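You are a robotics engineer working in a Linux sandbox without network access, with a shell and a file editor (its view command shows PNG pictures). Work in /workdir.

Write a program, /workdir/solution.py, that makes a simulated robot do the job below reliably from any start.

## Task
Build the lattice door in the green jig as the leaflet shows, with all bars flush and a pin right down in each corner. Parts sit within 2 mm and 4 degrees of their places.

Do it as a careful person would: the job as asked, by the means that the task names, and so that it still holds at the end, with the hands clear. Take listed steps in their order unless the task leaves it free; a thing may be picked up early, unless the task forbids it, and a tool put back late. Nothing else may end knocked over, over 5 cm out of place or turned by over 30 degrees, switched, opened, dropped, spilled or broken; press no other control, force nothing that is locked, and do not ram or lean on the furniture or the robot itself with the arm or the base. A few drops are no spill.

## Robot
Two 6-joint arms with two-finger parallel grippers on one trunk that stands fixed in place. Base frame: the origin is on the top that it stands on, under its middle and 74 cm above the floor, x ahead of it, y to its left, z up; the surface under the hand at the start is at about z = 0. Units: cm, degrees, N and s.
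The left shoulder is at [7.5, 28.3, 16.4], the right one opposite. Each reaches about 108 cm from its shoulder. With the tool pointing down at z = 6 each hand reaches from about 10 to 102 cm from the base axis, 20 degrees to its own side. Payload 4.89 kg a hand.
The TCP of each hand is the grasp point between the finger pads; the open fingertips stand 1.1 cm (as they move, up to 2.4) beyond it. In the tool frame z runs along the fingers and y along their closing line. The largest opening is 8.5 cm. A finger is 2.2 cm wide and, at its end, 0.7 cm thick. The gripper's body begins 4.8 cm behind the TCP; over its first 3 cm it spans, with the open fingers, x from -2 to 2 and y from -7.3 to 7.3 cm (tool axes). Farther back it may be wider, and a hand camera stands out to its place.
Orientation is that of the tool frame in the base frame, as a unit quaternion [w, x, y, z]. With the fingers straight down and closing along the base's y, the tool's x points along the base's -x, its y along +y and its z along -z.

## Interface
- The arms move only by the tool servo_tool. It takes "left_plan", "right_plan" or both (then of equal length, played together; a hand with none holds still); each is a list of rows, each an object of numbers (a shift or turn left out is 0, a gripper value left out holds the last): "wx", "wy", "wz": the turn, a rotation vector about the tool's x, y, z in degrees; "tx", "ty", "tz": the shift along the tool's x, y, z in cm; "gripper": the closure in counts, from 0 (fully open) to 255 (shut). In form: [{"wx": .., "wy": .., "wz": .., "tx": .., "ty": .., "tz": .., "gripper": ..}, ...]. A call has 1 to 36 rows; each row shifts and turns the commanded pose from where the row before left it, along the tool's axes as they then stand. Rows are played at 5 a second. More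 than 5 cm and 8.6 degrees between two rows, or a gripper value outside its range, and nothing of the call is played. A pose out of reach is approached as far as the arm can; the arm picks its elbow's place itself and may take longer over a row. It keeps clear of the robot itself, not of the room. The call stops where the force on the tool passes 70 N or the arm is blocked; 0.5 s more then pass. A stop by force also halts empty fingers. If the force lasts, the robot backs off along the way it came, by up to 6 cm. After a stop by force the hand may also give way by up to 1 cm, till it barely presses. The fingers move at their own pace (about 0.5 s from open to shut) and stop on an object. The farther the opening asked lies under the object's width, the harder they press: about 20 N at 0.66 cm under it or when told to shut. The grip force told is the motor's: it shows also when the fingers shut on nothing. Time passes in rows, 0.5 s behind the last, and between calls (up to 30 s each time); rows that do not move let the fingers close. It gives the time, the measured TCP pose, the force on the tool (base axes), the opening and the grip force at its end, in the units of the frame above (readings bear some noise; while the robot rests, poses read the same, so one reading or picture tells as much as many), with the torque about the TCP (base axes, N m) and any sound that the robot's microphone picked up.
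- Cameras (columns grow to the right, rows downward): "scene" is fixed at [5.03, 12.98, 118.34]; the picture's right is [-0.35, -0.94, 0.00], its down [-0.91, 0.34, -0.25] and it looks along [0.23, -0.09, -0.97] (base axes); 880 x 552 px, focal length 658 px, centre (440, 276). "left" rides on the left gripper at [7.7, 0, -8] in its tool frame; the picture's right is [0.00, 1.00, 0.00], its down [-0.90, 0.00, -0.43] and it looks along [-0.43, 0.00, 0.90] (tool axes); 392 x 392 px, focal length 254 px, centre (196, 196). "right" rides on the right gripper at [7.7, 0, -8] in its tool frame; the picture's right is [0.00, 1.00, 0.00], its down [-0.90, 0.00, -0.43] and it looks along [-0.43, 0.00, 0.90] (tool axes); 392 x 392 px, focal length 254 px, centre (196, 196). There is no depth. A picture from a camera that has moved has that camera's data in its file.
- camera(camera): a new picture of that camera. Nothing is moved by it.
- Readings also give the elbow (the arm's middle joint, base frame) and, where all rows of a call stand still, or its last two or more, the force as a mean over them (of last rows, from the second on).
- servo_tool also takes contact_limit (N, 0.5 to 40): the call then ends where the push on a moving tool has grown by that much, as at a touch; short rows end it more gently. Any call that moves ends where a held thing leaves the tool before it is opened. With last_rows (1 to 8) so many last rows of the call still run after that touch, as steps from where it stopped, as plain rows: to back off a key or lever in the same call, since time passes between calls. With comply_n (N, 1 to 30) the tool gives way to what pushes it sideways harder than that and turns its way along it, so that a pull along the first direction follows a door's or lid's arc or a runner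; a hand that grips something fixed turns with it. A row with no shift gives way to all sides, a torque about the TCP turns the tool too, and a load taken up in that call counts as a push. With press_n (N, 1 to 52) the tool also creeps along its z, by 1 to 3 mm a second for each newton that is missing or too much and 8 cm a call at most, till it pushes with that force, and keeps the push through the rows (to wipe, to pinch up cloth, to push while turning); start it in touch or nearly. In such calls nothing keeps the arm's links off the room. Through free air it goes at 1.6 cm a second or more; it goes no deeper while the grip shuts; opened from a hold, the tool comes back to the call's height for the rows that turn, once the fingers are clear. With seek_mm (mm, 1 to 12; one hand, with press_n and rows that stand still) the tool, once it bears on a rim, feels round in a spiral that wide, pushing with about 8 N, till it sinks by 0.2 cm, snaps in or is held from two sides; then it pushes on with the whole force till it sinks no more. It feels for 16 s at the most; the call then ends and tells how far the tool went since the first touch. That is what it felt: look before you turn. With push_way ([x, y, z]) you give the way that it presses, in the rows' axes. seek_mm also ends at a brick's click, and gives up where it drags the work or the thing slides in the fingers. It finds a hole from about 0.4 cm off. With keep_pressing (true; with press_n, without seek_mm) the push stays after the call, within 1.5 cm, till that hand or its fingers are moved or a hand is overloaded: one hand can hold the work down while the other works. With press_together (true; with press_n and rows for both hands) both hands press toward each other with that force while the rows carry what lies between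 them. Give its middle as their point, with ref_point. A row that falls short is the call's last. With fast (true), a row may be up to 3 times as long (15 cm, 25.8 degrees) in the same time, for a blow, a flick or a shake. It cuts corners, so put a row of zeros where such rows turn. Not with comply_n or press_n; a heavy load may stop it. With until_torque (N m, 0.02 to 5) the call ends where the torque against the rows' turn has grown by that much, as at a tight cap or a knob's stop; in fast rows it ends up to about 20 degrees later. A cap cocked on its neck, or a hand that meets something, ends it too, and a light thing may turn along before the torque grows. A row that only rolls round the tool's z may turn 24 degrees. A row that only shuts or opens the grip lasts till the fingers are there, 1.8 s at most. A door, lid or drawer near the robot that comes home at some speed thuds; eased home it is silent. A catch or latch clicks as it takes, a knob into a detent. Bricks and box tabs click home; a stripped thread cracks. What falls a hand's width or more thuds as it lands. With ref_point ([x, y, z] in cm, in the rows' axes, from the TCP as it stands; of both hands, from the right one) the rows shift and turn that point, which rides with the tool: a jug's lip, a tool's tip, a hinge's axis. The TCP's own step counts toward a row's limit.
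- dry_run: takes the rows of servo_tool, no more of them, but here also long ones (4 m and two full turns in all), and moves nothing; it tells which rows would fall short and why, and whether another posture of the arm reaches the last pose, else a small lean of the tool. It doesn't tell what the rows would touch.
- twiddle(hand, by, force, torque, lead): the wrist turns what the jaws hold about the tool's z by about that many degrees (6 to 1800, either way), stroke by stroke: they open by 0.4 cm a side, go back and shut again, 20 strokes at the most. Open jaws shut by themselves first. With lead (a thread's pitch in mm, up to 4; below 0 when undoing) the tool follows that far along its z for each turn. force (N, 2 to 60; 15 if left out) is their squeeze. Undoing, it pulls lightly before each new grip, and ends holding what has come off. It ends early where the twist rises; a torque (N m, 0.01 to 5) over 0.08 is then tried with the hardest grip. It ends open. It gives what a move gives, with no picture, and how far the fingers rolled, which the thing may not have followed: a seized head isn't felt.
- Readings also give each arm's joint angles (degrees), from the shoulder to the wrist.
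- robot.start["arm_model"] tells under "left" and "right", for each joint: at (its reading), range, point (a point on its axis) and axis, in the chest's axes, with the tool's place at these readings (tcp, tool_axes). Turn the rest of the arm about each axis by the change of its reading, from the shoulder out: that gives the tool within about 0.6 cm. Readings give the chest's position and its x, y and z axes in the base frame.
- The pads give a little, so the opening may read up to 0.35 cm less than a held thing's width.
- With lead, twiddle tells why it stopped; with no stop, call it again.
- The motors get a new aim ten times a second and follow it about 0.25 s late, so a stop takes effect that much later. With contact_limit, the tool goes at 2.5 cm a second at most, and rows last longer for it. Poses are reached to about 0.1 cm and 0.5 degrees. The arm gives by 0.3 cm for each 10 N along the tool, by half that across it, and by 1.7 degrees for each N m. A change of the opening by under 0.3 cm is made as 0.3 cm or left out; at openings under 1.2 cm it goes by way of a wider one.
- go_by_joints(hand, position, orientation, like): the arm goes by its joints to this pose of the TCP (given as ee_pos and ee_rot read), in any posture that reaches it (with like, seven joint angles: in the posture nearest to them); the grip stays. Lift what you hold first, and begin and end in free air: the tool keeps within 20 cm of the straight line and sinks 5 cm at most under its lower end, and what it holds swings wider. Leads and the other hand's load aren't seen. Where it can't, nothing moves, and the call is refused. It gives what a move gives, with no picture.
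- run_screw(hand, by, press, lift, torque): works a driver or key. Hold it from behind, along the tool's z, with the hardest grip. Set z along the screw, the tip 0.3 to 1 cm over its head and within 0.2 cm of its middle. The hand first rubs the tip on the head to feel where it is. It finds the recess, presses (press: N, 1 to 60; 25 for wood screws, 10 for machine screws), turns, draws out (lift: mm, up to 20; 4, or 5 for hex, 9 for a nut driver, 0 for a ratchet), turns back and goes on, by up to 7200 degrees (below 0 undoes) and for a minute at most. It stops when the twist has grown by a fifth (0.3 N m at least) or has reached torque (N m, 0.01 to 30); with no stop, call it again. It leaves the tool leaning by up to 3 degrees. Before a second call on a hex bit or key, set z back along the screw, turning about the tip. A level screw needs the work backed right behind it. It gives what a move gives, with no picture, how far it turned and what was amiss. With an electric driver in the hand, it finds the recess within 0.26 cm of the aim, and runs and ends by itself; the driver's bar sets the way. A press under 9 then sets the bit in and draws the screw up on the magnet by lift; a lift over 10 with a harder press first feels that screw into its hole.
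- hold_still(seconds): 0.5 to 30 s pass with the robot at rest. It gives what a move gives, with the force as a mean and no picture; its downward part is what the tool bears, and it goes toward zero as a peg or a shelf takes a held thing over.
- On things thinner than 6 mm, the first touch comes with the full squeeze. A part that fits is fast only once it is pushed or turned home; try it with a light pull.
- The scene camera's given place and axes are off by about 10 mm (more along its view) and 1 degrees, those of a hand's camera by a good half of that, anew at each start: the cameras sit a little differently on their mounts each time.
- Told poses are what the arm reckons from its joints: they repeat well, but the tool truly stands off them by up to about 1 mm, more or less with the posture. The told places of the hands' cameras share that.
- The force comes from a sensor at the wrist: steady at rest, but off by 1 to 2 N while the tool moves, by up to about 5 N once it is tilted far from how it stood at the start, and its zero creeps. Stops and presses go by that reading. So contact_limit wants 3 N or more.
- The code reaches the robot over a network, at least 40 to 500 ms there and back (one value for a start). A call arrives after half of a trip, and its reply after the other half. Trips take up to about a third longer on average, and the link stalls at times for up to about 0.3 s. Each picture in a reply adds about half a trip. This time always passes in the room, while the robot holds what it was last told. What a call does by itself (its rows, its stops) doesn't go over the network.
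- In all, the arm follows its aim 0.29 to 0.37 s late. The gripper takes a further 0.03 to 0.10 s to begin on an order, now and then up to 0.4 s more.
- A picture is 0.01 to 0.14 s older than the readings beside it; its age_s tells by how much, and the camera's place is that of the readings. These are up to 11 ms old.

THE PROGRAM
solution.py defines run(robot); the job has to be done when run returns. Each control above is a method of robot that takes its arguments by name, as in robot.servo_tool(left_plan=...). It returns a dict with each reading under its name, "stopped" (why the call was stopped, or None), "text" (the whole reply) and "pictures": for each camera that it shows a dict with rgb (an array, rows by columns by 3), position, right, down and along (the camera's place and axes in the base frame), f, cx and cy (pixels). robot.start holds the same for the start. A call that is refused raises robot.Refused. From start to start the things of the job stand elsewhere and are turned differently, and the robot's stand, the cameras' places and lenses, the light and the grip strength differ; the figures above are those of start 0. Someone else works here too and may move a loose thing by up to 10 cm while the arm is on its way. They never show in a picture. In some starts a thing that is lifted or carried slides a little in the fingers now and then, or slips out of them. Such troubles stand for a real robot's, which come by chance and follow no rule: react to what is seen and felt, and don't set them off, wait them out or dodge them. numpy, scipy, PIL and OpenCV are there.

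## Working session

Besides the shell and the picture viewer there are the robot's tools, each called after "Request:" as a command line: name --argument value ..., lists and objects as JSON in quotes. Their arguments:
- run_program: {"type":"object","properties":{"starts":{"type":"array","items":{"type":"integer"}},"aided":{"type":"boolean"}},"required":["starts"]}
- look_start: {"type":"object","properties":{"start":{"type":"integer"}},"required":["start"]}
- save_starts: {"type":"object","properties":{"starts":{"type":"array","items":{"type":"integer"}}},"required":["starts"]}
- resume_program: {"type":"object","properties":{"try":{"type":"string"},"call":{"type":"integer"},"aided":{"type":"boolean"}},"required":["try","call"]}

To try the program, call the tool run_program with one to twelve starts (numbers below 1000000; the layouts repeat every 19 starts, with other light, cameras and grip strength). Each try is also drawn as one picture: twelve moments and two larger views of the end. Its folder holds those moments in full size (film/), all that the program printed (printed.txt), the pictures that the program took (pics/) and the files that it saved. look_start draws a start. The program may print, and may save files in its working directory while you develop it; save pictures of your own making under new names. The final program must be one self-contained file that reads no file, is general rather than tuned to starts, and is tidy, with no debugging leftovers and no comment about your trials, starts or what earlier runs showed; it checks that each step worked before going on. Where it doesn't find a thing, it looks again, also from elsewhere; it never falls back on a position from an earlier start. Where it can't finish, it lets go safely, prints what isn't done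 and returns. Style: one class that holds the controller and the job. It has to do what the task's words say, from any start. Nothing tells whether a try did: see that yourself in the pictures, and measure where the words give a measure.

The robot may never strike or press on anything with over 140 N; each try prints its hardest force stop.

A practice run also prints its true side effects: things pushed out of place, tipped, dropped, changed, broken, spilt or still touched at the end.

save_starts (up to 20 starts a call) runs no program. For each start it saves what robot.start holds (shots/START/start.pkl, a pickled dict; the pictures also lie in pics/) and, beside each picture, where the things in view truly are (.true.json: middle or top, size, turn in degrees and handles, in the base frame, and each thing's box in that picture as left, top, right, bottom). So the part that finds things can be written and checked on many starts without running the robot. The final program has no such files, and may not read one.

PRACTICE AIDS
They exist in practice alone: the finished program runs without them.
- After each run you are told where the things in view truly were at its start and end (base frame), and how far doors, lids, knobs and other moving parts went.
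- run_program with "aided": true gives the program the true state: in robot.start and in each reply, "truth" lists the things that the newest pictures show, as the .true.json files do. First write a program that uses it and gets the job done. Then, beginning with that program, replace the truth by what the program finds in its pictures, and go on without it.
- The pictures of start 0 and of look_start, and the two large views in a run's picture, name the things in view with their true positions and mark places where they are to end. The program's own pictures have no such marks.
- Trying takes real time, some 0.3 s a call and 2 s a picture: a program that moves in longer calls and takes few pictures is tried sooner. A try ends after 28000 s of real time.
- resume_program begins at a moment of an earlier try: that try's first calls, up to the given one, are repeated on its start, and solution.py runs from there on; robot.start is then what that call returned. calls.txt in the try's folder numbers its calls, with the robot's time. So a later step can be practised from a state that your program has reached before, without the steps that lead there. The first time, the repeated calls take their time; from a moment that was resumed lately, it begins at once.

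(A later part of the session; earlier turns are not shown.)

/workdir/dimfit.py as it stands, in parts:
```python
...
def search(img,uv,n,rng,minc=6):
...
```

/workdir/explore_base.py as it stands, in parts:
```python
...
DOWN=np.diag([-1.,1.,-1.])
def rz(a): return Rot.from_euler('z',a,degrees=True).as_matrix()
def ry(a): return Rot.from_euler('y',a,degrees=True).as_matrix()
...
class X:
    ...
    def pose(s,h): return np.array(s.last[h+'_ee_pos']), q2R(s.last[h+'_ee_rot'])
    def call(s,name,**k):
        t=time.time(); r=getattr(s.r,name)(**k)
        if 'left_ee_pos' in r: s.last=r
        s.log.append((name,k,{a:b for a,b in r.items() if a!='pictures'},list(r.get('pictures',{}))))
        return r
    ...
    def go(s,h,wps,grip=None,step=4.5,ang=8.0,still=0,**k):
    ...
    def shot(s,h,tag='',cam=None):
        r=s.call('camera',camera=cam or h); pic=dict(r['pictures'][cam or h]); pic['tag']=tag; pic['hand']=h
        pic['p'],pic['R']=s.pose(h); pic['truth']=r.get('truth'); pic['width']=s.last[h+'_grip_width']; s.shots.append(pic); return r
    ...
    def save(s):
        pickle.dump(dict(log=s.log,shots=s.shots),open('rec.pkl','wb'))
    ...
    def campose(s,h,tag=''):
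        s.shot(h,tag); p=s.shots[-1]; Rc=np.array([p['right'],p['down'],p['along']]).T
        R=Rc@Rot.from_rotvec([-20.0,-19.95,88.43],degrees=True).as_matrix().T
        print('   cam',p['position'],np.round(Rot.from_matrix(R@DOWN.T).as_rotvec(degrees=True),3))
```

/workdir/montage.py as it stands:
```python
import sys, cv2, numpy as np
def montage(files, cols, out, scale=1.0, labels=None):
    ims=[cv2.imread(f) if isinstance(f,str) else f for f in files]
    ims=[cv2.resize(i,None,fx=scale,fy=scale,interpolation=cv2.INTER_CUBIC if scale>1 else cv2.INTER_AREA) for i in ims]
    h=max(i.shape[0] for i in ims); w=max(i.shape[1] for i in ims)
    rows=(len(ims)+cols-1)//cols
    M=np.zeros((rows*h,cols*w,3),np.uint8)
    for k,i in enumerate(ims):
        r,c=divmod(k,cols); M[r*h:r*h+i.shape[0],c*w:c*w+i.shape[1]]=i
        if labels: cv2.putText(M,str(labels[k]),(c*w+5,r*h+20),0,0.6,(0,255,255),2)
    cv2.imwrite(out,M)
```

```bash
cd /workdir; cat runs/004_start0/printed.txt | cut -c1-260
```

```text
right t 2.6 err [-0.02 -0.07 -0.01] [ 0.23 -0.11  0.  ] [0.3, -0.1, -0.1] 8.53
left t 5.2 err [-0.06  0.01 -0.04] [0.23 0.11 0.  ] [0.3, 0.0, -0.1] 0.0
   cam [27.2  10.01 19.81] [0.184 0.148 0.056]
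zero 6.4 [34.96, 10.04, 11.97] [-0.002, 0.0, 1.0, 0.001] F [0.3, 0.1, 0.1] [0.13, -0.09, 0.2] T [-0.01, 0.04, 0.0] w 0.0 16.4 None []
zero 7.3 [34.96, 10.04, 11.97] [-0.002, 0.0, 1.0, 0.001] F [-0.1, -0.3, 0.2] [0.07, -0.08, 0.23] T [0.05, -0.01, -0.01] w 0.0 16.2 None []
zero 8.3 [34.96, 10.04, 11.97] [-0.002, 0.0, 1.0, 0.001] F [0.1, 0.0, 0.0] [0.1, -0.12, 0.22] T [0.01, 0.02, 0.0] w 0.0 16.3 None []
   cam [27.23 10.04 19.82] [0.132 0.179 0.047]
ty0.02 9.5 [34.96, 10.04, 11.97] [-0.002, 0.0, 1.0, 0.001] F [0.1, -0.1, 0.5] None T [0.02, 0.02, -0.01] w 0.0 16.8 None []
   cam [27.23 10.04 19.82] [0.132 0.179 0.047]
ty0.02 10.7 [34.96, 10.04, 11.97] [-0.002, 0.0, 1.0, 0.001] F [0.0, -0.1, 0.3] None T [0.03, 0.01, 0.0] w 0.0 15.9 None []
   cam [27.23 10.04 19.82] [0.132 0.179 0.047]
ty0.02 11.9 [34.96, 10.04, 11.97] [-0.002, 0.0, 1.0, 0.001] F [0.1, -0.1, 0.2] None T [0.02, 0.02, -0.01] w 0.0 16.0 None []
   cam [27.23 10.04 19.82] [0.132 0.179 0.047]
ty-0.02 13.1 [34.96, 10.04, 11.97] [-0.002, 0.0, 1.0, 0.001] F [0.1, -0.2, 0.0] None T [0.04, 0.02, -0.01] w 0.0 16.4 None []
   cam [27.23 10.04 19.82] [0.133 0.179 0.044]
ty-0.02 14.2 [34.96, 10.04, 11.97] [-0.002, 0.0, 1.0, 0.001] F [0.1, -0.1, 0.3] None T [0.02, 0.02, 0.0] w 0.0 16.2 None []
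   cam [27.23 10.04 19.82] [0.132 0.179 0.047]
ty0.05 15.4 [34.96, 10.04, 11.97] [-0.002, 0.0, 1.0, 0.001] F [0.1, 0.1, 0.4] None T [0.0, 0.01, -0.01] w 0.0 16.1 None []
   cam [27.23 10.04 19.82] [0.132 0.179 0.047]
ty0.1 16.6 [35.01, 10.2, 11.96] [-0.002, 0.0, 1.0, 0.001] F [0.2, -0.1, 0.2] None T [0.02, 0.01, 0.0] w 0.0 16.5 None []
   cam [27.31 10.2  19.83] [0.136 0.183 0.041]
ty-0.1 17.8 [34.99, 10.11, 11.96] [-0.002, 0.0, 1.0, 0.001] F [0.1, -0.4, 0.2] None T [0.07, 0.01, -0.01] w 0.0 16.7 None []
   cam [27.28 10.1  19.82] [0.133 0.171 0.049]
wz0.05 18.9 [34.99, 10.11, 11.95] [-0.002, 0.0, 1.0, 0.001] F [-0.1, -0.5, 0.2] None T [0.09, -0.03, 0.0] w 0.0 15.5 None []
   cam [27.28 10.1  19.82] [0.13  0.171 0.052]
wz0.05 20.1 [34.99, 10.11, 11.95] [-0.002, 0.0, 1.0, 0.001] F [0.3, -0.4, -0.1] None T [0.07, 0.04, 0.0] w 0.0 16.0 None []
   cam [27.28 10.1  19.82] [0.128 0.171 0.051]
wz-0.1 21.3 [34.99, 10.11, 11.95] [-0.002, 0.0, 1.0, 0.001] F [0.0, -0.3, 0.2] None T [0.06, -0.02, -0.01] w 0.0 15.9 None []
   cam [27.28 10.1  19.82] [0.13  0.171 0.052]
wz0.3 22.5 [34.99, 10.11, 11.96] [-0.002, 0.0, 1.0, 0.001] F [0.1, -0.4, 0.3] None T [0.07, 0.01, -0.01] w 0.0 16.1 None []
   cam [27.28 10.1  19.82] [0.128 0.171 0.051]
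ty8 23.9 [34.97, 18.06, 11.94] [-0.001, 0.003, 1.0, -0.001] F [-0.2, -0.7, -0.1] None T [0.11, -0.04, 0.0] w 0.0 16.4 None []
   cam [27.27 18.15 19.79] [ 0.063  0.025 -0.45 ]
zero 25.4 [34.99, 18.05, 11.94] [0.0, 0.004, 1.0, 0.001] F [-0.1, -0.7, -0.3] [-0.19, -0.85, -0.18] T [0.11, -0.02, -0.01] w 0.0 16.3 None []
   cam [27.28 18.13 19.79] [ 0.154  0.019 -0.463]
ty-8 27.4 [34.97, 10.11, 11.97] [0.0, 0.004, 1.0, 0.001] F [0.2, 0.0, -0.5] [0.02, -0.81, -0.5] T [0.0, 0.03, -0.01] w 0.0 16.4 None []
   cam [27.23 10.19 19.81] [ 0.156  0.025 -0.462]
left t 28.8 err [ 0.   -0.02  0.05] [0.11 0.   0.  ] [-0.5, -0.2, -0.2] 0.0
touch 32.8 [35.01, 10.0, 3.57] [0.0, 0.0, 1.0, 0.001] F [0.1, -0.2, 0.5] None T [0.02, -0.02, 0.0] w 0.0 16.8 stopped in row 17 (left hand): the force on the tool changed by as much as was asked; the commanded pose now lies on the row's line, as far along as t
zero 34.2 [35.01, 10.0, 3.57] [0.0, 0.0, 1.0, 0.001] F [0.0, -0.4, 0.3] [0.12, -0.4, 0.3] T [0.07, -0.01, 0.0] w 0.0 15.8 None []
zero 35.6 [35.01, 10.0, 3.57] [0.0, 0.0, 1.0, 0.001] F [0.0, -0.4, 0.3] [0.06, -0.39, 0.25] T [0.05, 0.0, 0.0] w 0.0 15.6 None []
push 37.0 [35.01, 10.0, 3.57] [0.0, 0.0, 1.0, 0.001] F [-0.5, 0.0, 3.0] [-0.49, 0.07, 2.94] T [0.09, 0.04, 0.02] w 0.0 16.0 None []
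push 38.4 [35.01, 10.0, 3.57] [0.0, 0.0, 1.0, 0.001] F [-1.2, 0.6, 5.8] [-1.24, 0.57, 5.92] T [0.09, 0.06, -0.01] w 0.0 16.6 None []
push 39.8 [35.01, 10.0, 3.57] [0.0, 0.0, 1.0, 0.001] F [-2.1, 1.1, 8.9] [-1.96, 1.09, 8.73] T [0.07, 0.06, 0.0] w 0.0 16.0 None []
push 41.2 [35.01, 10.0, 3.57] [0.0, 0.0, 1.0, 0.001] F [-2.8, 1.5, 11.4] [-2.66, 1.48, 11.54] T [0.1, 0.07, 0.0] w 0.0 15.6 None []
zero 42.6 [35.01, 10.0, 3.57] [0.0, 0.0, 1.0, 0.001] F [-2.7, 1.6, 11.5] [-2.67, 1.45, 11.57] T [0.09, 0.09, 0.0] w 0.0 16.1 None []
zero 43.9 [35.01, 10.0, 3.57] [0.0, 0.0, 1.0, 0.001] F [-2.6, 1.5, 11.8] [-2.66, 1.47, 11.59] T [0.09, 0.1, -0.01] w 0.0 16.8 None []
up 45.3 [35.01, 10.01, 4.14] [0.0, 0.0, 1.0, 0.001] F [-0.2, -0.2, -0.3] [-0.26, -0.19, -0.3] T [0.05, -0.03, -0.01] w 0.0 16.3 None []
press 47.1 [35.03, 10.0, 3.55] [0.0, 0.0, 1.0, 0.001] F [-2.0, 1.2, 8.2] [-0.96, 0.21, 2.72] T [0.04, 0.04, 0.01] w 0.0 16.3 None []
zero 48.5 [35.03, 10.0, 3.55] [0.0, 0.0, 1.0, 0.001] F [-2.1, 1.0, 8.3] [-2.25, 1.09, 8.17] T [0.09, 0.01, 0.0] w 0.0 16.2 None []
press 50.3 [35.03, 10.0, 3.55] [0.0, 0.0, 1.0, 0.001] F [-5.3, 3.1, 20.4] [-4.82, 2.74, 18.58] T [0.09, 0.06, 0.01] w 0.0 16.0 None []
zero 51.7 [35.03, 10.0, 3.55] [0.0, 0.0, 1.0, 0.001] F [-5.1, 2.7, 20.3] [-5.19, 2.96, 20.25] T [0.14, 0.08, 0.01] w 0.0 16.5 None []
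up 53.1 [35.01, 9.99, 4.91] [0.0, 0.0, 1.0, 0.001] F [-0.1, -0.5, -0.9] [-0.19, -0.54, -0.86] T [0.09, -0.03, 0.0] w 0.0 16.4 None []
grip0 54.9 [35.01, 9.98, 4.92] [-0.001, 0.0, 1.0, -0.002] F [0.1, -0.5, -1.0] [0.02, -0.2, -0.93] T [0.08, 0.01, -0.01] w 8.53 0.0 None []
touch 59.6 [34.99, 9.97, 2.26] [-0.001, 0.0, 1.0, 0.0] F [0.2, -0.2, 0.5] None T [0.06, -0.01, 0.0] w 8.53 0.1 stopped in row 20 (left hand): the force on the tool changed by as much as was asked; the commanded pose now lies on the row's line, as far along as 
up 60.6 [35.0, 9.97, 3.73] [-0.001, 0.0, 1.0, -0.002] F [-0.7, -0.4, -0.7] None T [0.07, -0.12, 0.0] w 8.53 0.0 None []
grip60 61.9 [35.0, 9.97, 3.73] [-0.001, 0.0, 1.0, -0.002] F [-0.6, -0.3, -0.5] [-0.53, -0.55, -0.63] T [0.05, -0.09, -0.01] w 6.51 0.1 None []
touch 64.1 [34.98, 10.0, 2.93] [-0.001, 0.0, 1.0, -0.001] F [-0.3, -0.9, 1.1] None T [0.14, -0.06, 0.0] w 6.51 0.4 stopped in row 8 (left hand): the force on the tool changed by as much as was asked; the commanded pose now lies on the row's line, as far along 
up 65.1 [35.01, 9.98, 4.45] [0.0, 0.0, 1.0, -0.002] F [0.4, 0.0, -0.6] None T [0.02, 0.04, -0.01] w 6.51 0.1 None []
grip120 66.5 [35.0, 9.98, 4.46] [0.0, 0.0, 1.0, -0.002] F [0.6, -0.6, -0.5] [0.36, -0.25, -0.45] T [0.1, 0.07, -0.02] w 4.51 0.0 None []
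touch 69.0 [34.97, 9.97, 3.34] [0.0, 0.0, 1.0, -0.001] F [0.1, 0.5, 0.4] None T [-0.05, -0.01, 0.0] w 4.56 0.4 stopped in row 9 (left hand): the force on the tool changed by as much as was asked; the commanded pose now lies on the row's line, as far along as t
up 70.0 [34.99, 9.98, 4.86] [0.0, 0.0, 1.0, -0.002] F [-0.3, 0.2, -0.5] None T [-0.02, -0.04, -0.01] w 4.51 0.0 None []
grip160 71.4 [35.0, 9.98, 4.86] [0.0, 0.0, 1.0, -0.002] F [-0.1, 0.3, -0.7] [-0.17, 0.25, -0.62] T [-0.04, -0.03, -0.01] w 3.13 0.2 None []
touch 74.2 [35.0, 9.95, 3.52] [0.0, 0.0, 1.0, -0.001] F [-0.3, -0.2, 0.8] None T [0.04, -0.07, 0.01] w 3.13 0.0 stopped in row 11 (left hand): the force on the tool changed by as much as was asked; the commanded pose now lies on the row's line, as far along as
up 75.2 [34.97, 9.97, 4.99] [0.0, 0.0, 1.0, -0.002] F [0.3, 0.0, -0.8] None T [0.01, 0.04, -0.01] w 3.13 0.0 None []
grip190 76.6 [34.98, 9.97, 4.99] [0.0, 0.0, 1.0, -0.002] F [0.3, -0.1, -0.9] [0.32, -0.1, -0.84] T [0.02, 0.03, 0.0] w 2.16 0.0 None []
touch 79.6 [34.98, 9.96, 3.57] [0.0, 0.0, 1.0, -0.002] F [0.2, -0.4, 0.4] None T [0.06, 0.0, 0.02] w 2.16 0.1 stopped in row 12 (left hand): the force on the tool changed by as much as was asked; the commanded pose now lies on the row's line, as far along as t
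up 80.6 [34.96, 9.96, 5.05] [0.0, 0.0, 1.0, -0.002] F [-0.8, 0.1, -0.1] None T [0.0, -0.12, -0.01] w 2.16 0.1 None []
grip215 82.0 [34.97, 9.96, 5.05] [0.0, 0.0, 1.0, -0.002] F [-0.7, -0.1, -0.4] [-0.73, -0.04, -0.31] T [0.03, -0.11, -0.02] w 1.35 0.0 None []
touch 85.0 [34.97, 9.96, 3.6] [0.0, 0.0, 1.0, -0.002] F [-0.4, -0.6, 0.8] None T [0.11, -0.08, 0.01] w 1.35 0.0 stopped in row 12 (left hand): the force on the tool changed by as much as was asked; the commanded pose now lies on the row's line, as far along as
up 86.0 [34.97, 9.97, 5.09] [0.0, 0.0, 1.0, -0.002] F [0.0, -0.3, -0.3] None T [0.06, -0.02, -0.02] w 1.35 0.0 None []
```

```bash
cd /workdir; python3 - <<'E'
s=open('/workdir/explore_base.py').read()
s=s.replace("print('   cam',p['position'],","print('   cam',tag,np.round(p['position']-R@np.array([7.69,0,-8]),3),")
open('/workdir/explore_base.py','w').write(s)
E
cat explore_base.py > solution.py; cat >> solution.py <<'E'
def run(robot):
    x=X(robot); h='left'
    def raw(rows): x.call('servo_tool',left_plan=rows)
    try:
        x.go('right',[([45,-50,30],DOWN)])
        x.go(h,[([35,10,12],DOWN)],grip=200,still=3); x.campose(h)
        for k in range(2): raw([dict(tz=-1),dict(tz=1),{},{}]); x.campose(h,'updown')
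        for k in range(4): raw([dict(tz=-1,ty=0.03),dict(tz=1),{},{}]); x.campose(h,'y+.03')
        for k in range(3): raw([dict(tz=-1,ty=-0.03),dict(tz=1),{},{}]); x.campose(h,'y-.03')
        for k in range(3): raw([dict(tz=-1,wz=0.08),dict(tz=1),{},{}]); x.campose(h,'wz+.08')
        for k in range(3): raw([dict(tz=-1,wz=-0.08),dict(tz=1),{},{}]); x.campose(h,'wz-.08')
        for k in range(2): raw([dict(ty=1),dict(ty=-1),{},{}]); x.campose(h,'from +y')
        for k in range(2): raw([dict(ty=-1),dict(ty=1),{},{}]); x.campose(h,'from -y')
        for k in range(1): raw([dict(wz=3),dict(wz=-3),{},{}]); x.campose(h,'from +wz')
        for k in range(1): raw([dict(wz=-3),dict(wz=3),{},{}]); x.campose(h,'from -wz')
        raw([dict(tz=0.1)]*10+[{},{}]); x.campose(h,'slow down 1')
        raw([dict(ty=0.03)]*10+[{},{}]); x.campose(h,'slow y .3')
        raw([dict(wz=0.1)]*10+[{},{}]); x.campose(h,'slow wz 1')
    finally: x.save()
E
```

```text
(no output)
```

Request:
run_program --starts '[0,19]'

```text
start 0: the program ran to its end; ended at 54 s after 51 calls; force stops 0; side effects: none; picture: runs/005_start0/film.png
truly, at the start (base frame, cm): long frame stile middle [28.6, 32.2, 0.9], turned 175.0 degrees; short frame rail middle [40.6, -14.2, 0.9], turned -22.0 degrees; long frame stile middle [37.0, 38.0, 0.9], turned 0.0 degrees; short frame rail middle [9.5, -22.0, 0.9], turned 107.0 degrees; long lattice bar middle [41.1, 43.2, 0.6], turned -174.0 degrees; long lattice bar middle [35.8, 48.1, 0.6], turned 2.0 degrees; long lattice bar middle [39.5, 55.0, 0.6], turned -16.0 degrees; short lattice bar middle [34.7, -21.8, 0.6], turned 1.0 degrees; short lattice bar middle [39.5, -26.2, 0.6], turned 6.0 degrees; short lattice bar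 middle [35.0, -39.6, 0.6], turned 104.0 degrees; short lattice bar middle [54.5, 6.6, 0.6], turned 101.0 degrees; corner pin middle [24.0, -15.6, 2.0], turned -90.0 degrees; corner pin middle [24.0, -19.2, 2.0], turned -90.0 degrees; corner pin middle [26.3, -24.8, 1.6], turned 102.0 degrees; corner pin middle [20.1, -33.5, 1.6], turned -59.0 degrees; leaflet middle [70.5, 15.0, 13.3], turned -90.0 degrees
truly, at the end (base frame, cm): long frame stile middle [28.6, 32.2, 0.9], turned 175.0 degrees; short frame rail middle [40.6, -14.2, 0.9], turned -22.0 degrees; long frame stile middle [37.0, 38.0, 0.9], turned 0.0 degrees; short frame rail middle [9.5, -22.0, 0.9], turned 107.0 degrees; long lattice bar middle [41.1, 43.2, 0.6], turned -174.0 degrees; long lattice bar middle [35.8, 48.1, 0.6], turned 2.0 degrees; long lattice bar middle [39.5, 55.0, 0.6], turned -16.0 degrees; short lattice bar middle [34.7, -21.8, 0.6], turned 1.0 degrees; short lattice bar middle [39.5, -26.2, 0.6], turned 6.0 degrees; short lattice bar middle [35.0, -39.6, 0.6], turned 104.0 degrees; short lattice bar middle [54.5, 6.6, 0.6], turned 101.0 degrees; corner pin middle [24.0, -15.6, 2.0], turned -90.0 degrees; corner pin middle [24.0, -19.2, 2.0], turned -90.0 degrees; corner pin middle [26.3, -24.8, 1.6], turned 102.0 degrees; leaflet middle [70.5, 15.0, 13.3], turned -90.0 degrees
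right t 2.7 err [-0.02 -0.06  0.01] [0.11 0.   0.  ] [0.5, 0.2, -0.1] 8.53
left t 5.9 err [ 0.    0.04 -0.03] [0.   0.23 0.  ] [-0.1, -0.9, -0.5] 1.89
   cam  [34.919 10.069 11.809] [0.013 0.153 0.056]
   cam updown [34.899 10.082 11.829] [0.024 0.153 0.062]
   cam updown [34.889 10.082 11.809] [0.024 0.153 0.062]
   cam y+.03 [34.89  10.082 11.8  ] [0.024 0.148 0.059]
   cam y+.03 [34.869 10.092 11.819] [0.024 0.153 0.062]
   cam y+.03 [34.871 10.17  11.871] [0.011 0.141 0.059]
   cam y+.03 [34.871 10.17  11.851] [0.011 0.141 0.059]
   cam y-.03 [34.881 10.16  11.851] [0.011 0.141 0.062]
   cam y-.03 [34.871 10.16  11.821] [0.011 0.141 0.062]
   cam y-.03 [34.898 10.069 11.829] [0.009 0.159 0.061]
   cam wz+.08 [34.888 10.069 11.819] [0.009 0.159 0.061]
   cam wz+.08 [34.878 10.069 11.849] [0.009 0.159 0.061]
   cam wz+.08 [34.868 10.079 11.839] [0.009 0.159 0.061]
   cam wz-.08 [34.868 10.079 11.839] [0.009 0.159 0.058]
   cam wz-.08 [34.858 10.079 11.829] [0.009 0.159 0.061]
   cam wz-.08 [34.858 10.069 11.849] [0.009 0.159 0.061]
   cam from +y [34.878 10.089 11.839] [0.009 0.159 0.061]
   cam from +y [34.868 10.079 11.809] [0.009 0.159 0.061]
   cam from -y [34.868 10.078 11.799] [0.01  0.159 0.055]
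   cam from -y [34.898 10.099 11.809] [0.009 0.159 0.061]
   cam from +wz [34.909 10.092 11.809] [0.003 0.153 0.02 ]
   cam from -wz [34.909 10.089 11.811] [-0.001  0.146  0.146]
   cam slow down 1 [34.891 10.098 10.851] [0.007 0.141 0.135]
   cam slow y .3 [34.952 10.391 10.834] [0.006 0.125 0.151]
   cam slow wz 1 [34.93  10.415 10.831] [ 0.006  0.136 -0.864]

start 19: the program ran to its end; ended at 74 s after 51 calls; force stops 0; side effects: none; picture: runs/005_start19/film.png
truly, at the start (base frame, cm): long frame stile middle [28.6, 32.2, 0.9], turned 175.0 degrees; short frame rail middle [40.6, -14.2, 0.9], turned -22.0 degrees; long frame stile middle [37.0, 38.0, 0.9], turned 0.0 degrees; short frame rail middle [9.5, -22.0, 0.9], turned 107.0 degrees; long lattice bar middle [41.1, 43.2, 0.6], turned -174.0 degrees; long lattice bar middle [35.9, 48.1, 0.6], turned 1.0 degrees; long lattice bar middle [39.5, 55.0, 0.6], turned -16.0 degrees; short lattice bar middle [34.7, -21.8, 0.6], turned 1.0 degrees; short lattice bar middle [39.5, -26.2, 0.6], turned 6.0 degrees; short lattice bar middle [35.0, -39.6, 0.6], turned 104.0 degrees; short lattice bar middle [54.5, 6.6, 0.6], turned 101.0 degrees; corner pin middle [24.0, -15.6, 2.0], turned -90.0 degrees; corner pin middle [24.0, -19.2, 2.0], turned -90.0 degrees; corner pin middle [26.3, -24.8, 1.6], turned 102.0 degrees; corner pin middle [20.1, -33.5, 1.6], turned -59.0 degrees; setting block middle [69.0, 62.0, 1.5], turned -102.0 degrees
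truly, at the end (base frame, cm): long frame stile middle [28.6, 32.2, 0.9], turned 175.0 degrees; short frame rail middle [40.6, -14.2, 0.9], turned -22.0 degrees; long frame stile middle [37.0, 38.0, 0.9], turned 0.0 degrees; short frame rail middle [9.5, -22.0, 0.9], turned 107.0 degrees; long lattice bar middle [41.1, 43.2, 0.6], turned -174.0 degrees; long lattice bar middle [35.9, 48.1, 0.6], turned 1.0 degrees; long lattice bar middle [39.5, 55.0, 0.6], turned -16.0 degrees; short lattice bar middle [34.7, -21.8, 0.6], turned 1.0 degrees; short lattice bar middle [39.5, -26.2, 0.6], turned 6.0 degrees; short lattice bar middle [35.0, -39.6, 0.6], turned 104.0 degrees; short lattice bar middle [54.5, 6.6, 0.6], turned 101.0 degrees; corner pin middle [20.1, -33.5, 1.6], turned -59.0 degrees; leaflet middle [70.5, 15.0, 13.3], turned -90.0 degrees
right t 2.4 err [0.   0.02 0.01] [ 0.46 -0.11 -0.11] [-0.4, -0.2, 0.2] 8.53
left t 6.3 err [-0.1   0.09 -0.02] [0. 0. 0.] [-0.3, 0.2, 0.7] 1.84
   cam  [34.897 10.106 11.898] [-0.066 -0.128  0.044]
   cam updown [34.887 10.107 11.908] [-0.06  -0.128  0.042]
   cam updown [34.877 10.117 11.938] [-0.06  -0.128  0.045]
   cam y+.03 [34.877 10.107 11.898] [-0.056 -0.128  0.039]
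   cam y+.03 [34.917 10.148 11.928] [-0.058 -0.128  0.046]
   cam y+.03 [34.917 10.147 11.878] [-0.06  -0.128  0.045]
   cam y+.03 [34.88  10.198 11.938] [-0.054 -0.139  0.041]
   cam y-.03 [34.86  10.198 11.928] [-0.054 -0.139  0.038]
   cam y-.03 [34.9   10.148 11.888] [-0.054 -0.139  0.041]
   cam y-.03 [34.89  10.158 11.908] [-0.054 -0.139  0.041]
   cam wz+.08 [34.89  10.158 11.918] [-0.054 -0.139  0.041]
   cam wz+.08 [34.87  10.158 11.898] [-0.054 -0.139  0.041]
   cam wz+.08 [34.907 10.08  11.858] [-0.047 -0.128  0.051]
   cam wz-.08 [34.887 10.08  11.908] [-0.047 -0.128  0.051]
   cam wz-.08 [34.878 10.079 11.928] [-0.063 -0.134  0.057]
   cam wz-.08 [34.868 10.089 11.898] [-0.063 -0.134  0.054]
   cam from +y [34.858 10.079 11.888] [-0.064 -0.134  0.062]
   cam from +y [34.887 10.15  11.858] [-0.043 -0.128  0.049]
   cam from -y [34.94  10.091 11.86 ] [-0.052 -0.146  0.062]
   cam from -y [34.92  10.091 11.86 ] [-0.051 -0.146  0.06 ]
   cam from +wz [34.921 10.093 11.85 ] [-0.057 -0.152  0.085]
   cam from -wz [34.921 10.084 11.85 ] [-0.062 -0.152  0.091]
   cam slow down 1 [34.91 10.08 10.89] [-0.056 -0.146  0.064]
   cam slow y .3 [34.901 10.413 10.91 ] [-0.053 -0.152  0.077]
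   cam slow wz 1 [34.898 10.419 10.908] [-0.041 -0.138 -0.938]
```

```bash
cd /workdir; ls runs; paste <(cut -c1-75 runs/*_start19/printed.txt) | tail -30 >/dev/null
```

```text
002_start0
003_start0
004_start0
005_start0
005_start19
```

```bash
cd /workdir; python3 - <<'E'
import pickle, numpy as np, cv2
from montage import montage
from scipy.spatial.transform import Rotation as Rot
np.set_printoptions(precision=3,suppress=True,linewidth=150)
ims=[];lab=[]
for i in range(19):
    s=pickle.load(open(f'shots/{i}/start.pkl','rb'))
    out=[]
    for h in ('left','right'):
        p=s['pictures'][h]; q=s[h+'_ee_rot']; R=Rot.from_quat(q[1:]+q[:1]).as_matrix()
        out+=[R.T@(p['position']-s[h+'_ee_pos']),R.T@p['along']]
        if (i+(h=='left'))%2 and i<18: ims.append(p['rgb'][:,:,::-1].copy()); lab.append(f'{i}{h[0]}')
    if i<6: print(i,*out,s['left_ee_rot'],s['right_ee_rot'])
montage(ims,6,'view/a.png',0.75,lab)
# mast seen from several scene cameras: rays through hand-picked pixels
def ray(i,u,v):
    p=pickle.load(open(f'shots/{i}/start.pkl','rb'))['pictures']['scene']
    d=p['along']+(u-p['cx'])/p['f']*p['right']+(v-p['cy'])/p['f']*p['down']; return p['position'],d/np.linalg.norm(d)
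def tri(obs):
    A=0;b=0
    for o in obs:
        c,d=ray(*o); M=np.eye(3)-np.outer(d,d); A=A+M; b=b+M@c
    return np.linalg.solve(A,b)
print('ring',tri([(0,535,492),(1,688,222),(7,667,226),(8,715,339),(9,678,368),(13,226,437),(4,229,306),(6,200,326)]))
print('front tip',tri([(0,501,396),(1,612,200),(7,590,198),(8,612,294),(9,612,319),(11,462,444),(13,273,367)]))
print('foot',tri([(1,636,252),(7,618,256),(9,628,388),(4,260,331),(8,645,368)]))
print('top',tri([(5,264,57),(4,152,22),(15,222,158)]))
print('pole foot',tri([(1,648,212),(7,636,212),(9,640,340),(4,252,300),(8,660,312),(15,375,338)]))
E
```

```text
0 [ 7.75  0.02 -7.84] [-0.429  0.001  0.903] [ 7.65 -0.05 -7.95] [-0.43   0.001  0.903] [0.0, 0.0, 1.0, 0.0] [0.0, 0.0, 1.0, 0.0]
1 [ 7.68  0.03 -7.86] [-0.429 -0.001  0.903] [ 7.76 -0.01 -7.92] [-0.43  -0.     0.903] [0.0, 0.0, 1.0, 0.0] [0.0, 0.0, 1.0, 0.0]
2 [ 7.68  0.03 -7.9 ] [-0.431 -0.     0.902] [ 7.73 -0.05 -7.96] [-0.431  0.     0.902] [0.0, 0.0, 1.0, 0.0] [0.0, 0.0, 1.0, 0.0]
3 [ 7.704  0.03  -7.895] [-0.43  -0.001  0.903] [ 7.704 -0.062 -7.955] [-0.429  0.001  0.903] [0.001, 0.0, 1.0, 0.0] [0.001, 0.0, 1.0, -0.002]
4 [ 7.69  0.   -7.87] [-0.431 -0.     0.902] [ 7.64  0.05 -7.94] [-0.431  0.     0.903] [0.0, 0.0, 1.0, 0.0] [0.0, 0.0, 1.0, 0.0]
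5 [ 7.74 -0.05 -7.85] [-0.43  -0.002  0.903] [ 7.65  0.03 -7.97] [-0.43  -0.003  0.903] [0.0, 0.0, 1.0, 0.0] [0.0, 0.0, 1.0, 0.0]
ring [-8.173 -0.773 12.265]
front tip [ 7.178 -0.458 12.373]
foot [-0.235 -0.674  1.76 ]
top [-16.441  -2.723  78.243]
pole foot [ 0.473 -2.685 11.122]
```

View /workdir/view/a.png

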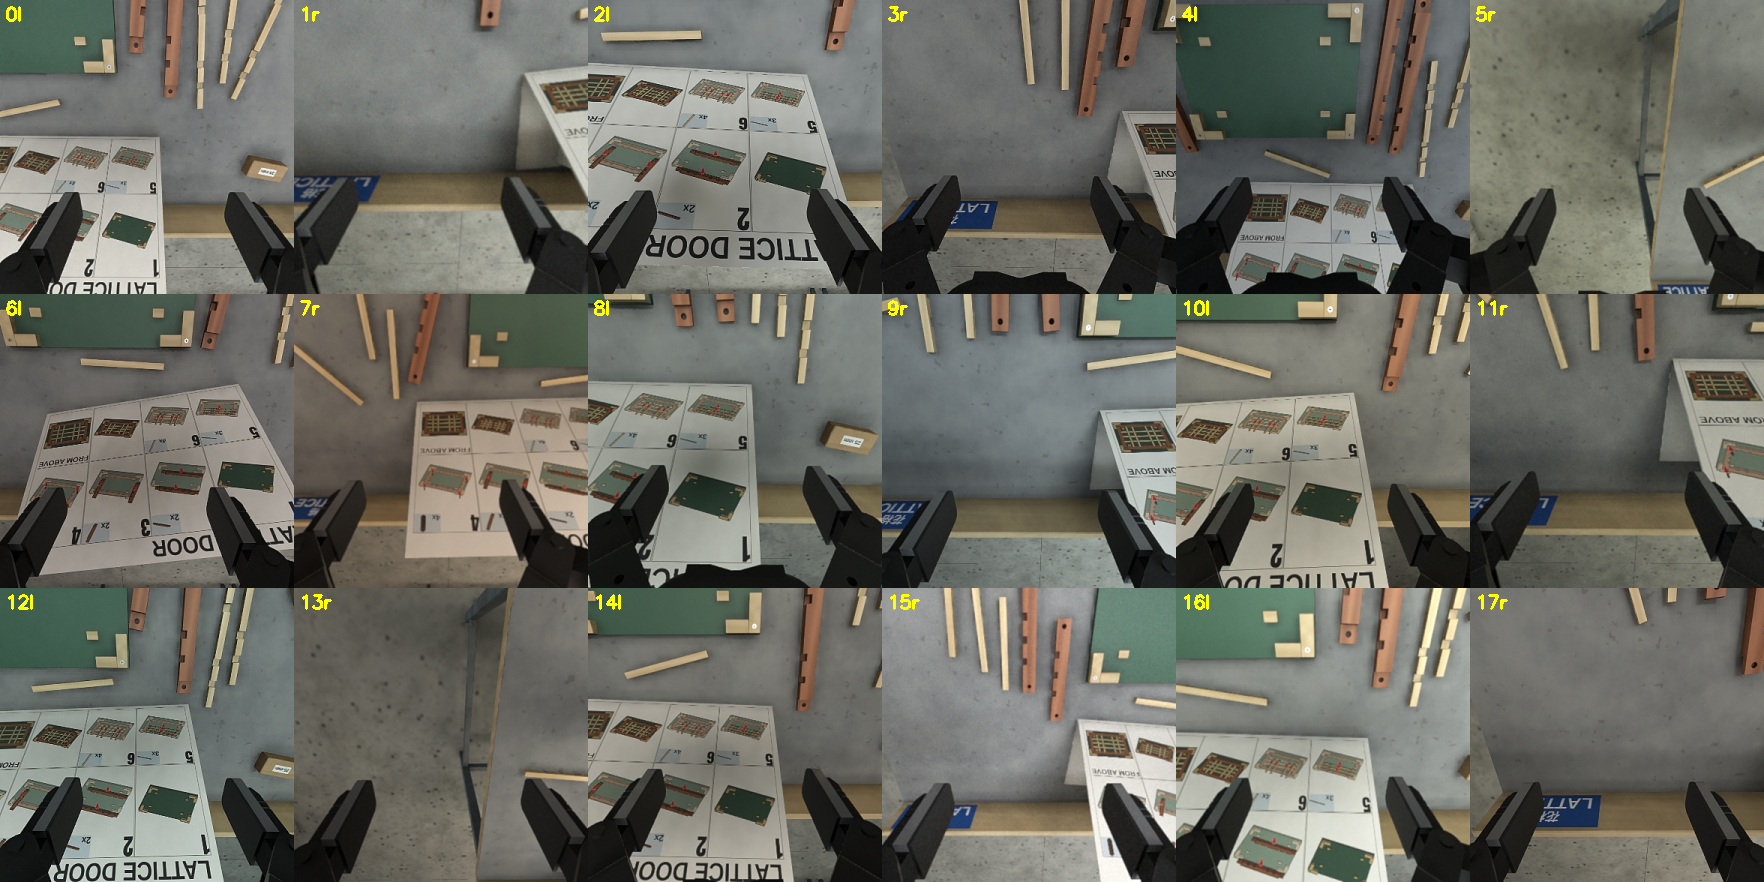

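```bash
cd /workdir; cat explore_base.py > solution.py; cat >> solution.py <<'E'
def run(robot):
    import os
    print(os.getcwd(), os.path.exists('/workdir/f1.pkl'))
    x=X(robot)
    B={'left':np.array([6,42.]),'right':np.array([6,-42.])}
    def dry(h,tip,yaw,pitch):
        R=rz(yaw)@ry(pitch)@DOWN; p=np.array(tip)-2.4*R[:,2]
        W=p-24.2*R[:,2]; d=W[:2]-B[h]; r=np.hypot(*d)
        if r<14: return 'r'
        head=np.degrees(np.arctan2(d[1],d[0])+(1 if h=='left' else -1)*np.arcsin(13.3/r))
        yaw=head+(yaw-head+180)%360-180
        p0,R0=x.pose(h); pre=p-12*R[:,2]+[0,0,4]
        wps=[(p0,rz(yaw*k/3)@DOWN) for k in (1,2)]+[(pre,R),(p,R)]
        rows=x.rows(h,wps,step=100,ang=100)
        t=x.call('dry_run',**{h+'_plan':rows})['text']
        if 'short' not in t: return 'OK'
        import re
        m=re.search(r'row (\d+): (.*?); short by ([\d.]+) cm and ([\d.]+)',t)
        return (m.group(1)+m.group(2)[-10:].replace(' ','_')+':'+m.group(3)+'/'+m.group(4)) if m else t
    try:
        x.go('right',[([45,-40,25],DOWN)],grip=200); x.go('left',[([45,45,25],DOWN)],grip=200)
        for P in ((16,-40),(13,-31),(20,-33.5),(24,-42)):
            out=np.degrees(np.arctan2(P[1]+42,P[0]-6))
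            for lean in (0,20,35,50):
                res=[]
                for az in ((-50,0,50) if lean else (-90,0,90)):
                    res.append('az%d up %s dn %s'%(az,dry('right',[*P,2.2],out+az,lean),dry('right',[*P,2.2],out+az+180,-lean)))
                print(P,lean,' | '.join(res))
        for P in ((0,0,20),(3,0,6),(8.8,1.8,.2),(9,-11,2.2),(10,5,2.2),(5.4,-24,.2),(6,-18,.2)):
            print(P,[dry('right',P,y,0) for y in (0,90,180,-90)])
        x.go('right',[([35,-70,25],DOWN)])
        print(x.last['right_joint angles'])
        for P in ((16,-40),(17,-43),(13,-31),(20,-33.5),(8.8,1.8)):
            print('left',P,[dry('left',[*P,2.2],y,p) for y,p in ((0,0),(-90,0),(180,0),(180,-20),(-130,-20),(-90,-20))])
        x.go('right',[([40,-20,25],DOWN),([25,-5,20],rz(120)@DOWN),([22,0,20],rz(180)@DOWN)]); x.shot('right','mast'); x.shot('right','scene','scene')
        x.go('right',[([14,0,9],rz(180)@DOWN)])
        x.raw('right',[dict(tx=-0.3)]*30,'mast',contact_limit=5); x.shot('right','scene','scene')
        x.go('right',[([22,0,12],rz(180)@DOWN)])
    finally: x.save()
E
```

```text
(no output)
```

Request:
run_program --starts '[0]'

```text
start 0: the program ran to its end; ended at 43 s after 152 calls; force stops 0; side effects: none; picture: runs/006_start0/film.png
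truly, at the start (base frame, cm): long frame stile middle [28.6, 32.2, 0.9], turned 175.0 degrees; short frame rail middle [40.6, -14.2, 0.9], turned -22.0 degrees; long frame stile middle [37.0, 38.0, 0.9], turned 0.0 degrees; short frame rail middle [9.5, -22.0, 0.9], turned 107.0 degrees; long lattice bar middle [41.1, 43.2, 0.6], turned -174.0 degrees; long lattice bar middle [35.8, 48.1, 0.6], turned 2.0 degrees; long lattice bar middle [39.5, 55.0, 0.6], turned -16.0 degrees; short lattice bar middle [34.7, -21.8, 0.6], turned 1.0 degrees; short lattice bar middle [39.5, -26.2, 0.6], turned 6.0 degrees; short lattice bar middle [35.0, -39.6, 0.6], turned 104.0 degrees; short lattice bar middle [54.5, 6.6, 0.6], turned 101.0 degrees; corner pin middle [24.0, -15.6, 2.0], turned -90.0 degrees; corner pin middle [24.0, -19.2, 2.0], turned -90.0 degrees; corner pin middle [26.3, -24.8, 1.6], turned 102.0 degrees; corner pin middle [20.1, -33.5, 1.6], turned -59.0 degrees; leaflet middle [70.5, 15.0, 13.3], turned -90.0 degrees
truly, at the end (base frame, cm): long frame stile middle [28.6, 32.2, 0.9], turned 175.0 degrees; short frame rail middle [40.6, -14.2, 0.9], turned -22.0 degrees; long frame stile middle [37.0, 38.0, 0.9], turned 0.0 degrees; short frame rail middle [9.5, -22.0, 0.9], turned 107.0 degrees; long lattice bar middle [41.1, 43.2, 0.6], turned -174.0 degrees; long lattice bar middle [35.8, 48.1, 0.6], turned 2.0 degrees; long lattice bar middle [39.5, 55.0, 0.6], turned -16.0 degrees; short lattice bar middle [34.7, -21.8, 0.6], turned 1.0 degrees; short lattice bar middle [39.5, -26.2, 0.6], turned 6.0 degrees; short lattice bar middle [35.0, -39.6, 0.6], turned 104.0 degrees; short lattice bar middle [54.5, 6.6, 0.6], turned 101.0 degrees; corner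 pin middle [20.1, -33.5, 1.6], turned -59.0 degrees; setting block middle [69.0, 62.0, 1.5], turned -102.0 degrees; leaflet middle [70.5, 15.0, 13.3], turned -90.0 degrees
| az0 up OK dn OK | az50 up OK dn OK
(20, -33.5) 50 az-50 up OK dn 3_shoulder):1.2/6.0 | az0 up OK dn OK | az50 up OK dn OK
(24, -42) 0 az-90 up 3bot's_body:2.3/3.0 dn 3bot's_body:2.3/3.0 | az0 up 3bot's_body:2.3/0.0 dn 3bot's_body:2.3/6.0 | az90 up 3bot's_body:2.3/3.0 dn 3bot's_body:2.3/3.0
(24, -42) 20 az-50 up 4bot's_body:3.7/0.0 dn 3_shoulder):0.9/2.0 | az0 up OK dn OK | az50 up OK dn OK
(24, -42) 35 az-50 up OK dn 3_shoulder):1.1/3.0 | az0 up OK dn OK | az50 up OK dn OK
(24, -42) 50 az-50 up OK dn 3_shoulder):1.5/5.0 | az0 up OK dn OK | az50 up OK dn OK
(0, 0, 20) ["3bot's_body:3.3/0.0", "4bot's_body:15.7/0.0", "4bot's_body:9.5/0.0", "4bot's_body:15.7/0.0"]
(3, 0, 6) ["3bot's_body:3.3/0.0", "3bot's_body:0.4/0.0", "4bot's_body:10.9/0.0", "3bot's_body:0.4/0.0"]
(8.8, 1.8, 0.2) ["4bot's_body:8.0/0.0", "4bot's_body:1.5/0.0", 'OK', "4bot's_body:1.4/0.0"]
(9, -11, 2.2) ['OK', 'OK', 'OK', 'OK']
(10, 5, 2.2) ['OK', 'OK', 'OK', 'OK']
(5.4, -24, 0.2) ["3bot's_body:10.4/0.0", "3bot's_body:12.5/9.0", "3bot's_body:11.3/15.0", "3bot's_body:12.5/9.0"]
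(6, -18, 0.2) ["4bot's_body:1.3/0.0", "4bot's_body:1.3/0.0", "4bot's_body:1.3/0.0", "4bot's_body:1.3/0.0"]
right t 20.7 err [-0.08  0.03  0.03] [0.11 0.   0.  ] [0.4, 0.0, -0.5] 1.84
[-63.5, -14.1, 0.0, 116.4, 102.3, 90.0, -63.6]
left (16, -40) ['3_other_arm:23.7/0.0', '3_other_arm:23.7/8.0', '3_other_arm:23.7/15.0', '3_other_arm:14.6/10.0', '3_other_arm:11.1/6.0', '3_other_arm:11.3/5.0']
left (17, -43) ['3_other_arm:25.5/0.0', '3_other_arm:25.5/8.0', '3_other_arm:25.5/17.0', '3_other_arm:15.7/11.0', '3_other_arm:13.3/7.0', '3_other_arm:14.2/6.0']
left (13, -31) ['3_other_arm:16.8/0.0', '3_other_arm:16.8/6.0', '3_other_arm:16.8/13.0', '3_other_arm:9.2/7.0', '3_other_arm:4.0/2.0', '3_other_arm:0.8/0.0']
left (20, -33.5) ['3_other_arm:15.3/0.0', '3_other_arm:15.3/5.0', '3_other_arm:15.3/12.0', '3_other_arm:5.5/5.0', '3_other_arm:3.0/2.0', '3_other_arm:4.0/2.0']
left (8.8, 1.8) ["4bot's_body:6.1/0.0", 'OK', 'OK', 'OK', 'OK', 'OK']
right t 32.5 err [ 0.07 -0.09 -0.13] [-0.34 -0.11  0.11] [0.4, -0.9, -0.6] 1.84
right t 34.5 err [-0.09  0.05  0.  ] [0.23 0.23 0.  ] [0.7, 0.3, -0.2] 1.84
mast 41.3 [5.46, 0.12, 9.06] [-0.002, 1.0, 0.0, -0.002] F [0.4, -0.2, -0.4] None T [0.04, 0.07, -0.02] w 1.84 0.0 None ["right hand out of reach, approached as far as the arm can: row 30 (row 30: the arm would meet the robot's body; short by 0.3 cm and 0.0 degrees)"]
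right t 43.1 err [ 0.04 -0.08  0.02] [0.23 0.23 0.  ] [0.1, 0.4, -0.4] 1.84
```

```bash
cd /workdir; cat runs/006_start0/printed.txt | head -22 | cut -c1-250
```

```text
/workdir/runs/006_start0 True
right t 2.2 err [ 0.02 -0.03 -0.01] [0.23 0.   0.  ] [0.4, 0.4, -0.1] 1.84
left t 3.8 err [ 0.04  0.03 -0.02] [-0.34  0.    0.  ] [0.1, -0.9, -0.7] 1.89
(16, -40) 0 az-90 up r dn r | az0 up r dn r | az90 up r dn r
(16, -40) 20 az-50 up 3bot's_body:2.2/2.0 dn 3bot's_body:2.1/6.0 | az0 up 4bot's_body:11.4/0.0 dn 4bot's_body:11.4/0.0 | az50 up 4bot's_body:11.2/0.0 dn 4bot's_body:11.2/0.0
(16, -40) 35 az-50 up 4bot's_body:7.5/0.0 dn 4bot's_body:7.5/0.0 | az0 up 4bot's_body:1.8/0.0 dn 4bot's_body:1.8/0.0 | az50 up 4bot's_body:2.2/0.0 dn 4bot's_body:2.2/0.0
(16, -40) 50 az-50 up 4bot's_body:3.9/0.0 dn 4bot's_body:3.9/0.0 | az0 up 4bot's_body:0.9/0.0 dn 4bot's_body:0.9/0.0 | az50 up 4bot's_body:1.2/0.0 dn 4bot's_body:1.2/0.0
(13, -31) 0 az-90 up r dn r | az0 up r dn r | az90 up r dn r
(13, -31) 20 az-50 up 4bot's_body:14.1/0.0 dn 4bot's_body:14.2/0.0 | az0 up 4bot's_body:2.8/0.0 dn OK | az50 up 4bot's_body:5.1/0.0 dn 4bot's_body:5.1/0.0
(13, -31) 35 az-50 up 4bot's_body:4.1/0.0 dn 4bot's_body:0.6/0.0 | az0 up OK dn OK | az50 up OK dn OK
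(13, -31) 50 az-50 up OK dn 3_shoulder):0.4/1.0 | az0 up OK dn OK | az50 up OK dn OK
(20, -33.5) 0 az-90 up 3bot's_body:1.0/1.0 dn 3bot's_body:1.0/1.0 | az0 up 3bot's_body:1.1/0.0 dn 3bot's_body:1.1/2.0 | az90 up 3bot's_body:1.0/1.0 dn 3bot's_body:1.0/1.0
(20, -33.5) 20 az-50 up 4bot's_body:6.1/0.0 dn 3_shoulder):0.9/3.0 | az0 up OK dn OK | az50 up OK dn OK
(20, -33.5) 35 az-50 up OK dn 3_shoulder):1.1/5.0 | az0 up OK dn OK | az50 up OK dn OK
(20, -33.5) 50 az-50 up OK dn 3_shoulder):1.2/6.0 | az0 up OK dn OK | az50 up OK dn OK
(24, -42) 0 az-90 up 3bot's_body:2.3/3.0 dn 3bot's_body:2.3/3.0 | az0 up 3bot's_body:2.3/0.0 dn 3bot's_body:2.3/6.0 | az90 up 3bot's_body:2.3/3.0 dn 3bot's_body:2.3/3.0
(24, -42) 20 az-50 up 4bot's_body:3.7/0.0 dn 3_shoulder):0.9/2.0 | az0 up OK dn OK | az50 up OK dn OK
(24, -42) 35 az-50 up OK dn 3_shoulder):1.1/3.0 | az0 up OK dn OK | az50 up OK dn OK
(24, -42) 50 az-50 up OK dn 3_shoulder):1.5/5.0 | az0 up OK dn OK | az50 up OK dn OK
(0, 0, 20) ["3bot's_body:3.3/0.0", "4bot's_body:15.7/0.0", "4bot's_body:9.5/0.0", "4bot's_body:15.7/0.0"]
(3, 0, 6) ["3bot's_body:3.3/0.0", "3bot's_body:0.4/0.0", "4bot's_body:10.9/0.0", "3bot's_body:0.4/0.0"]
(8.8, 1.8, 0.2) ["4bot's_body:8.0/0.0", "4bot's_body:1.5/0.0", 'OK', "4bot's_body:1.4/0.0"]
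```

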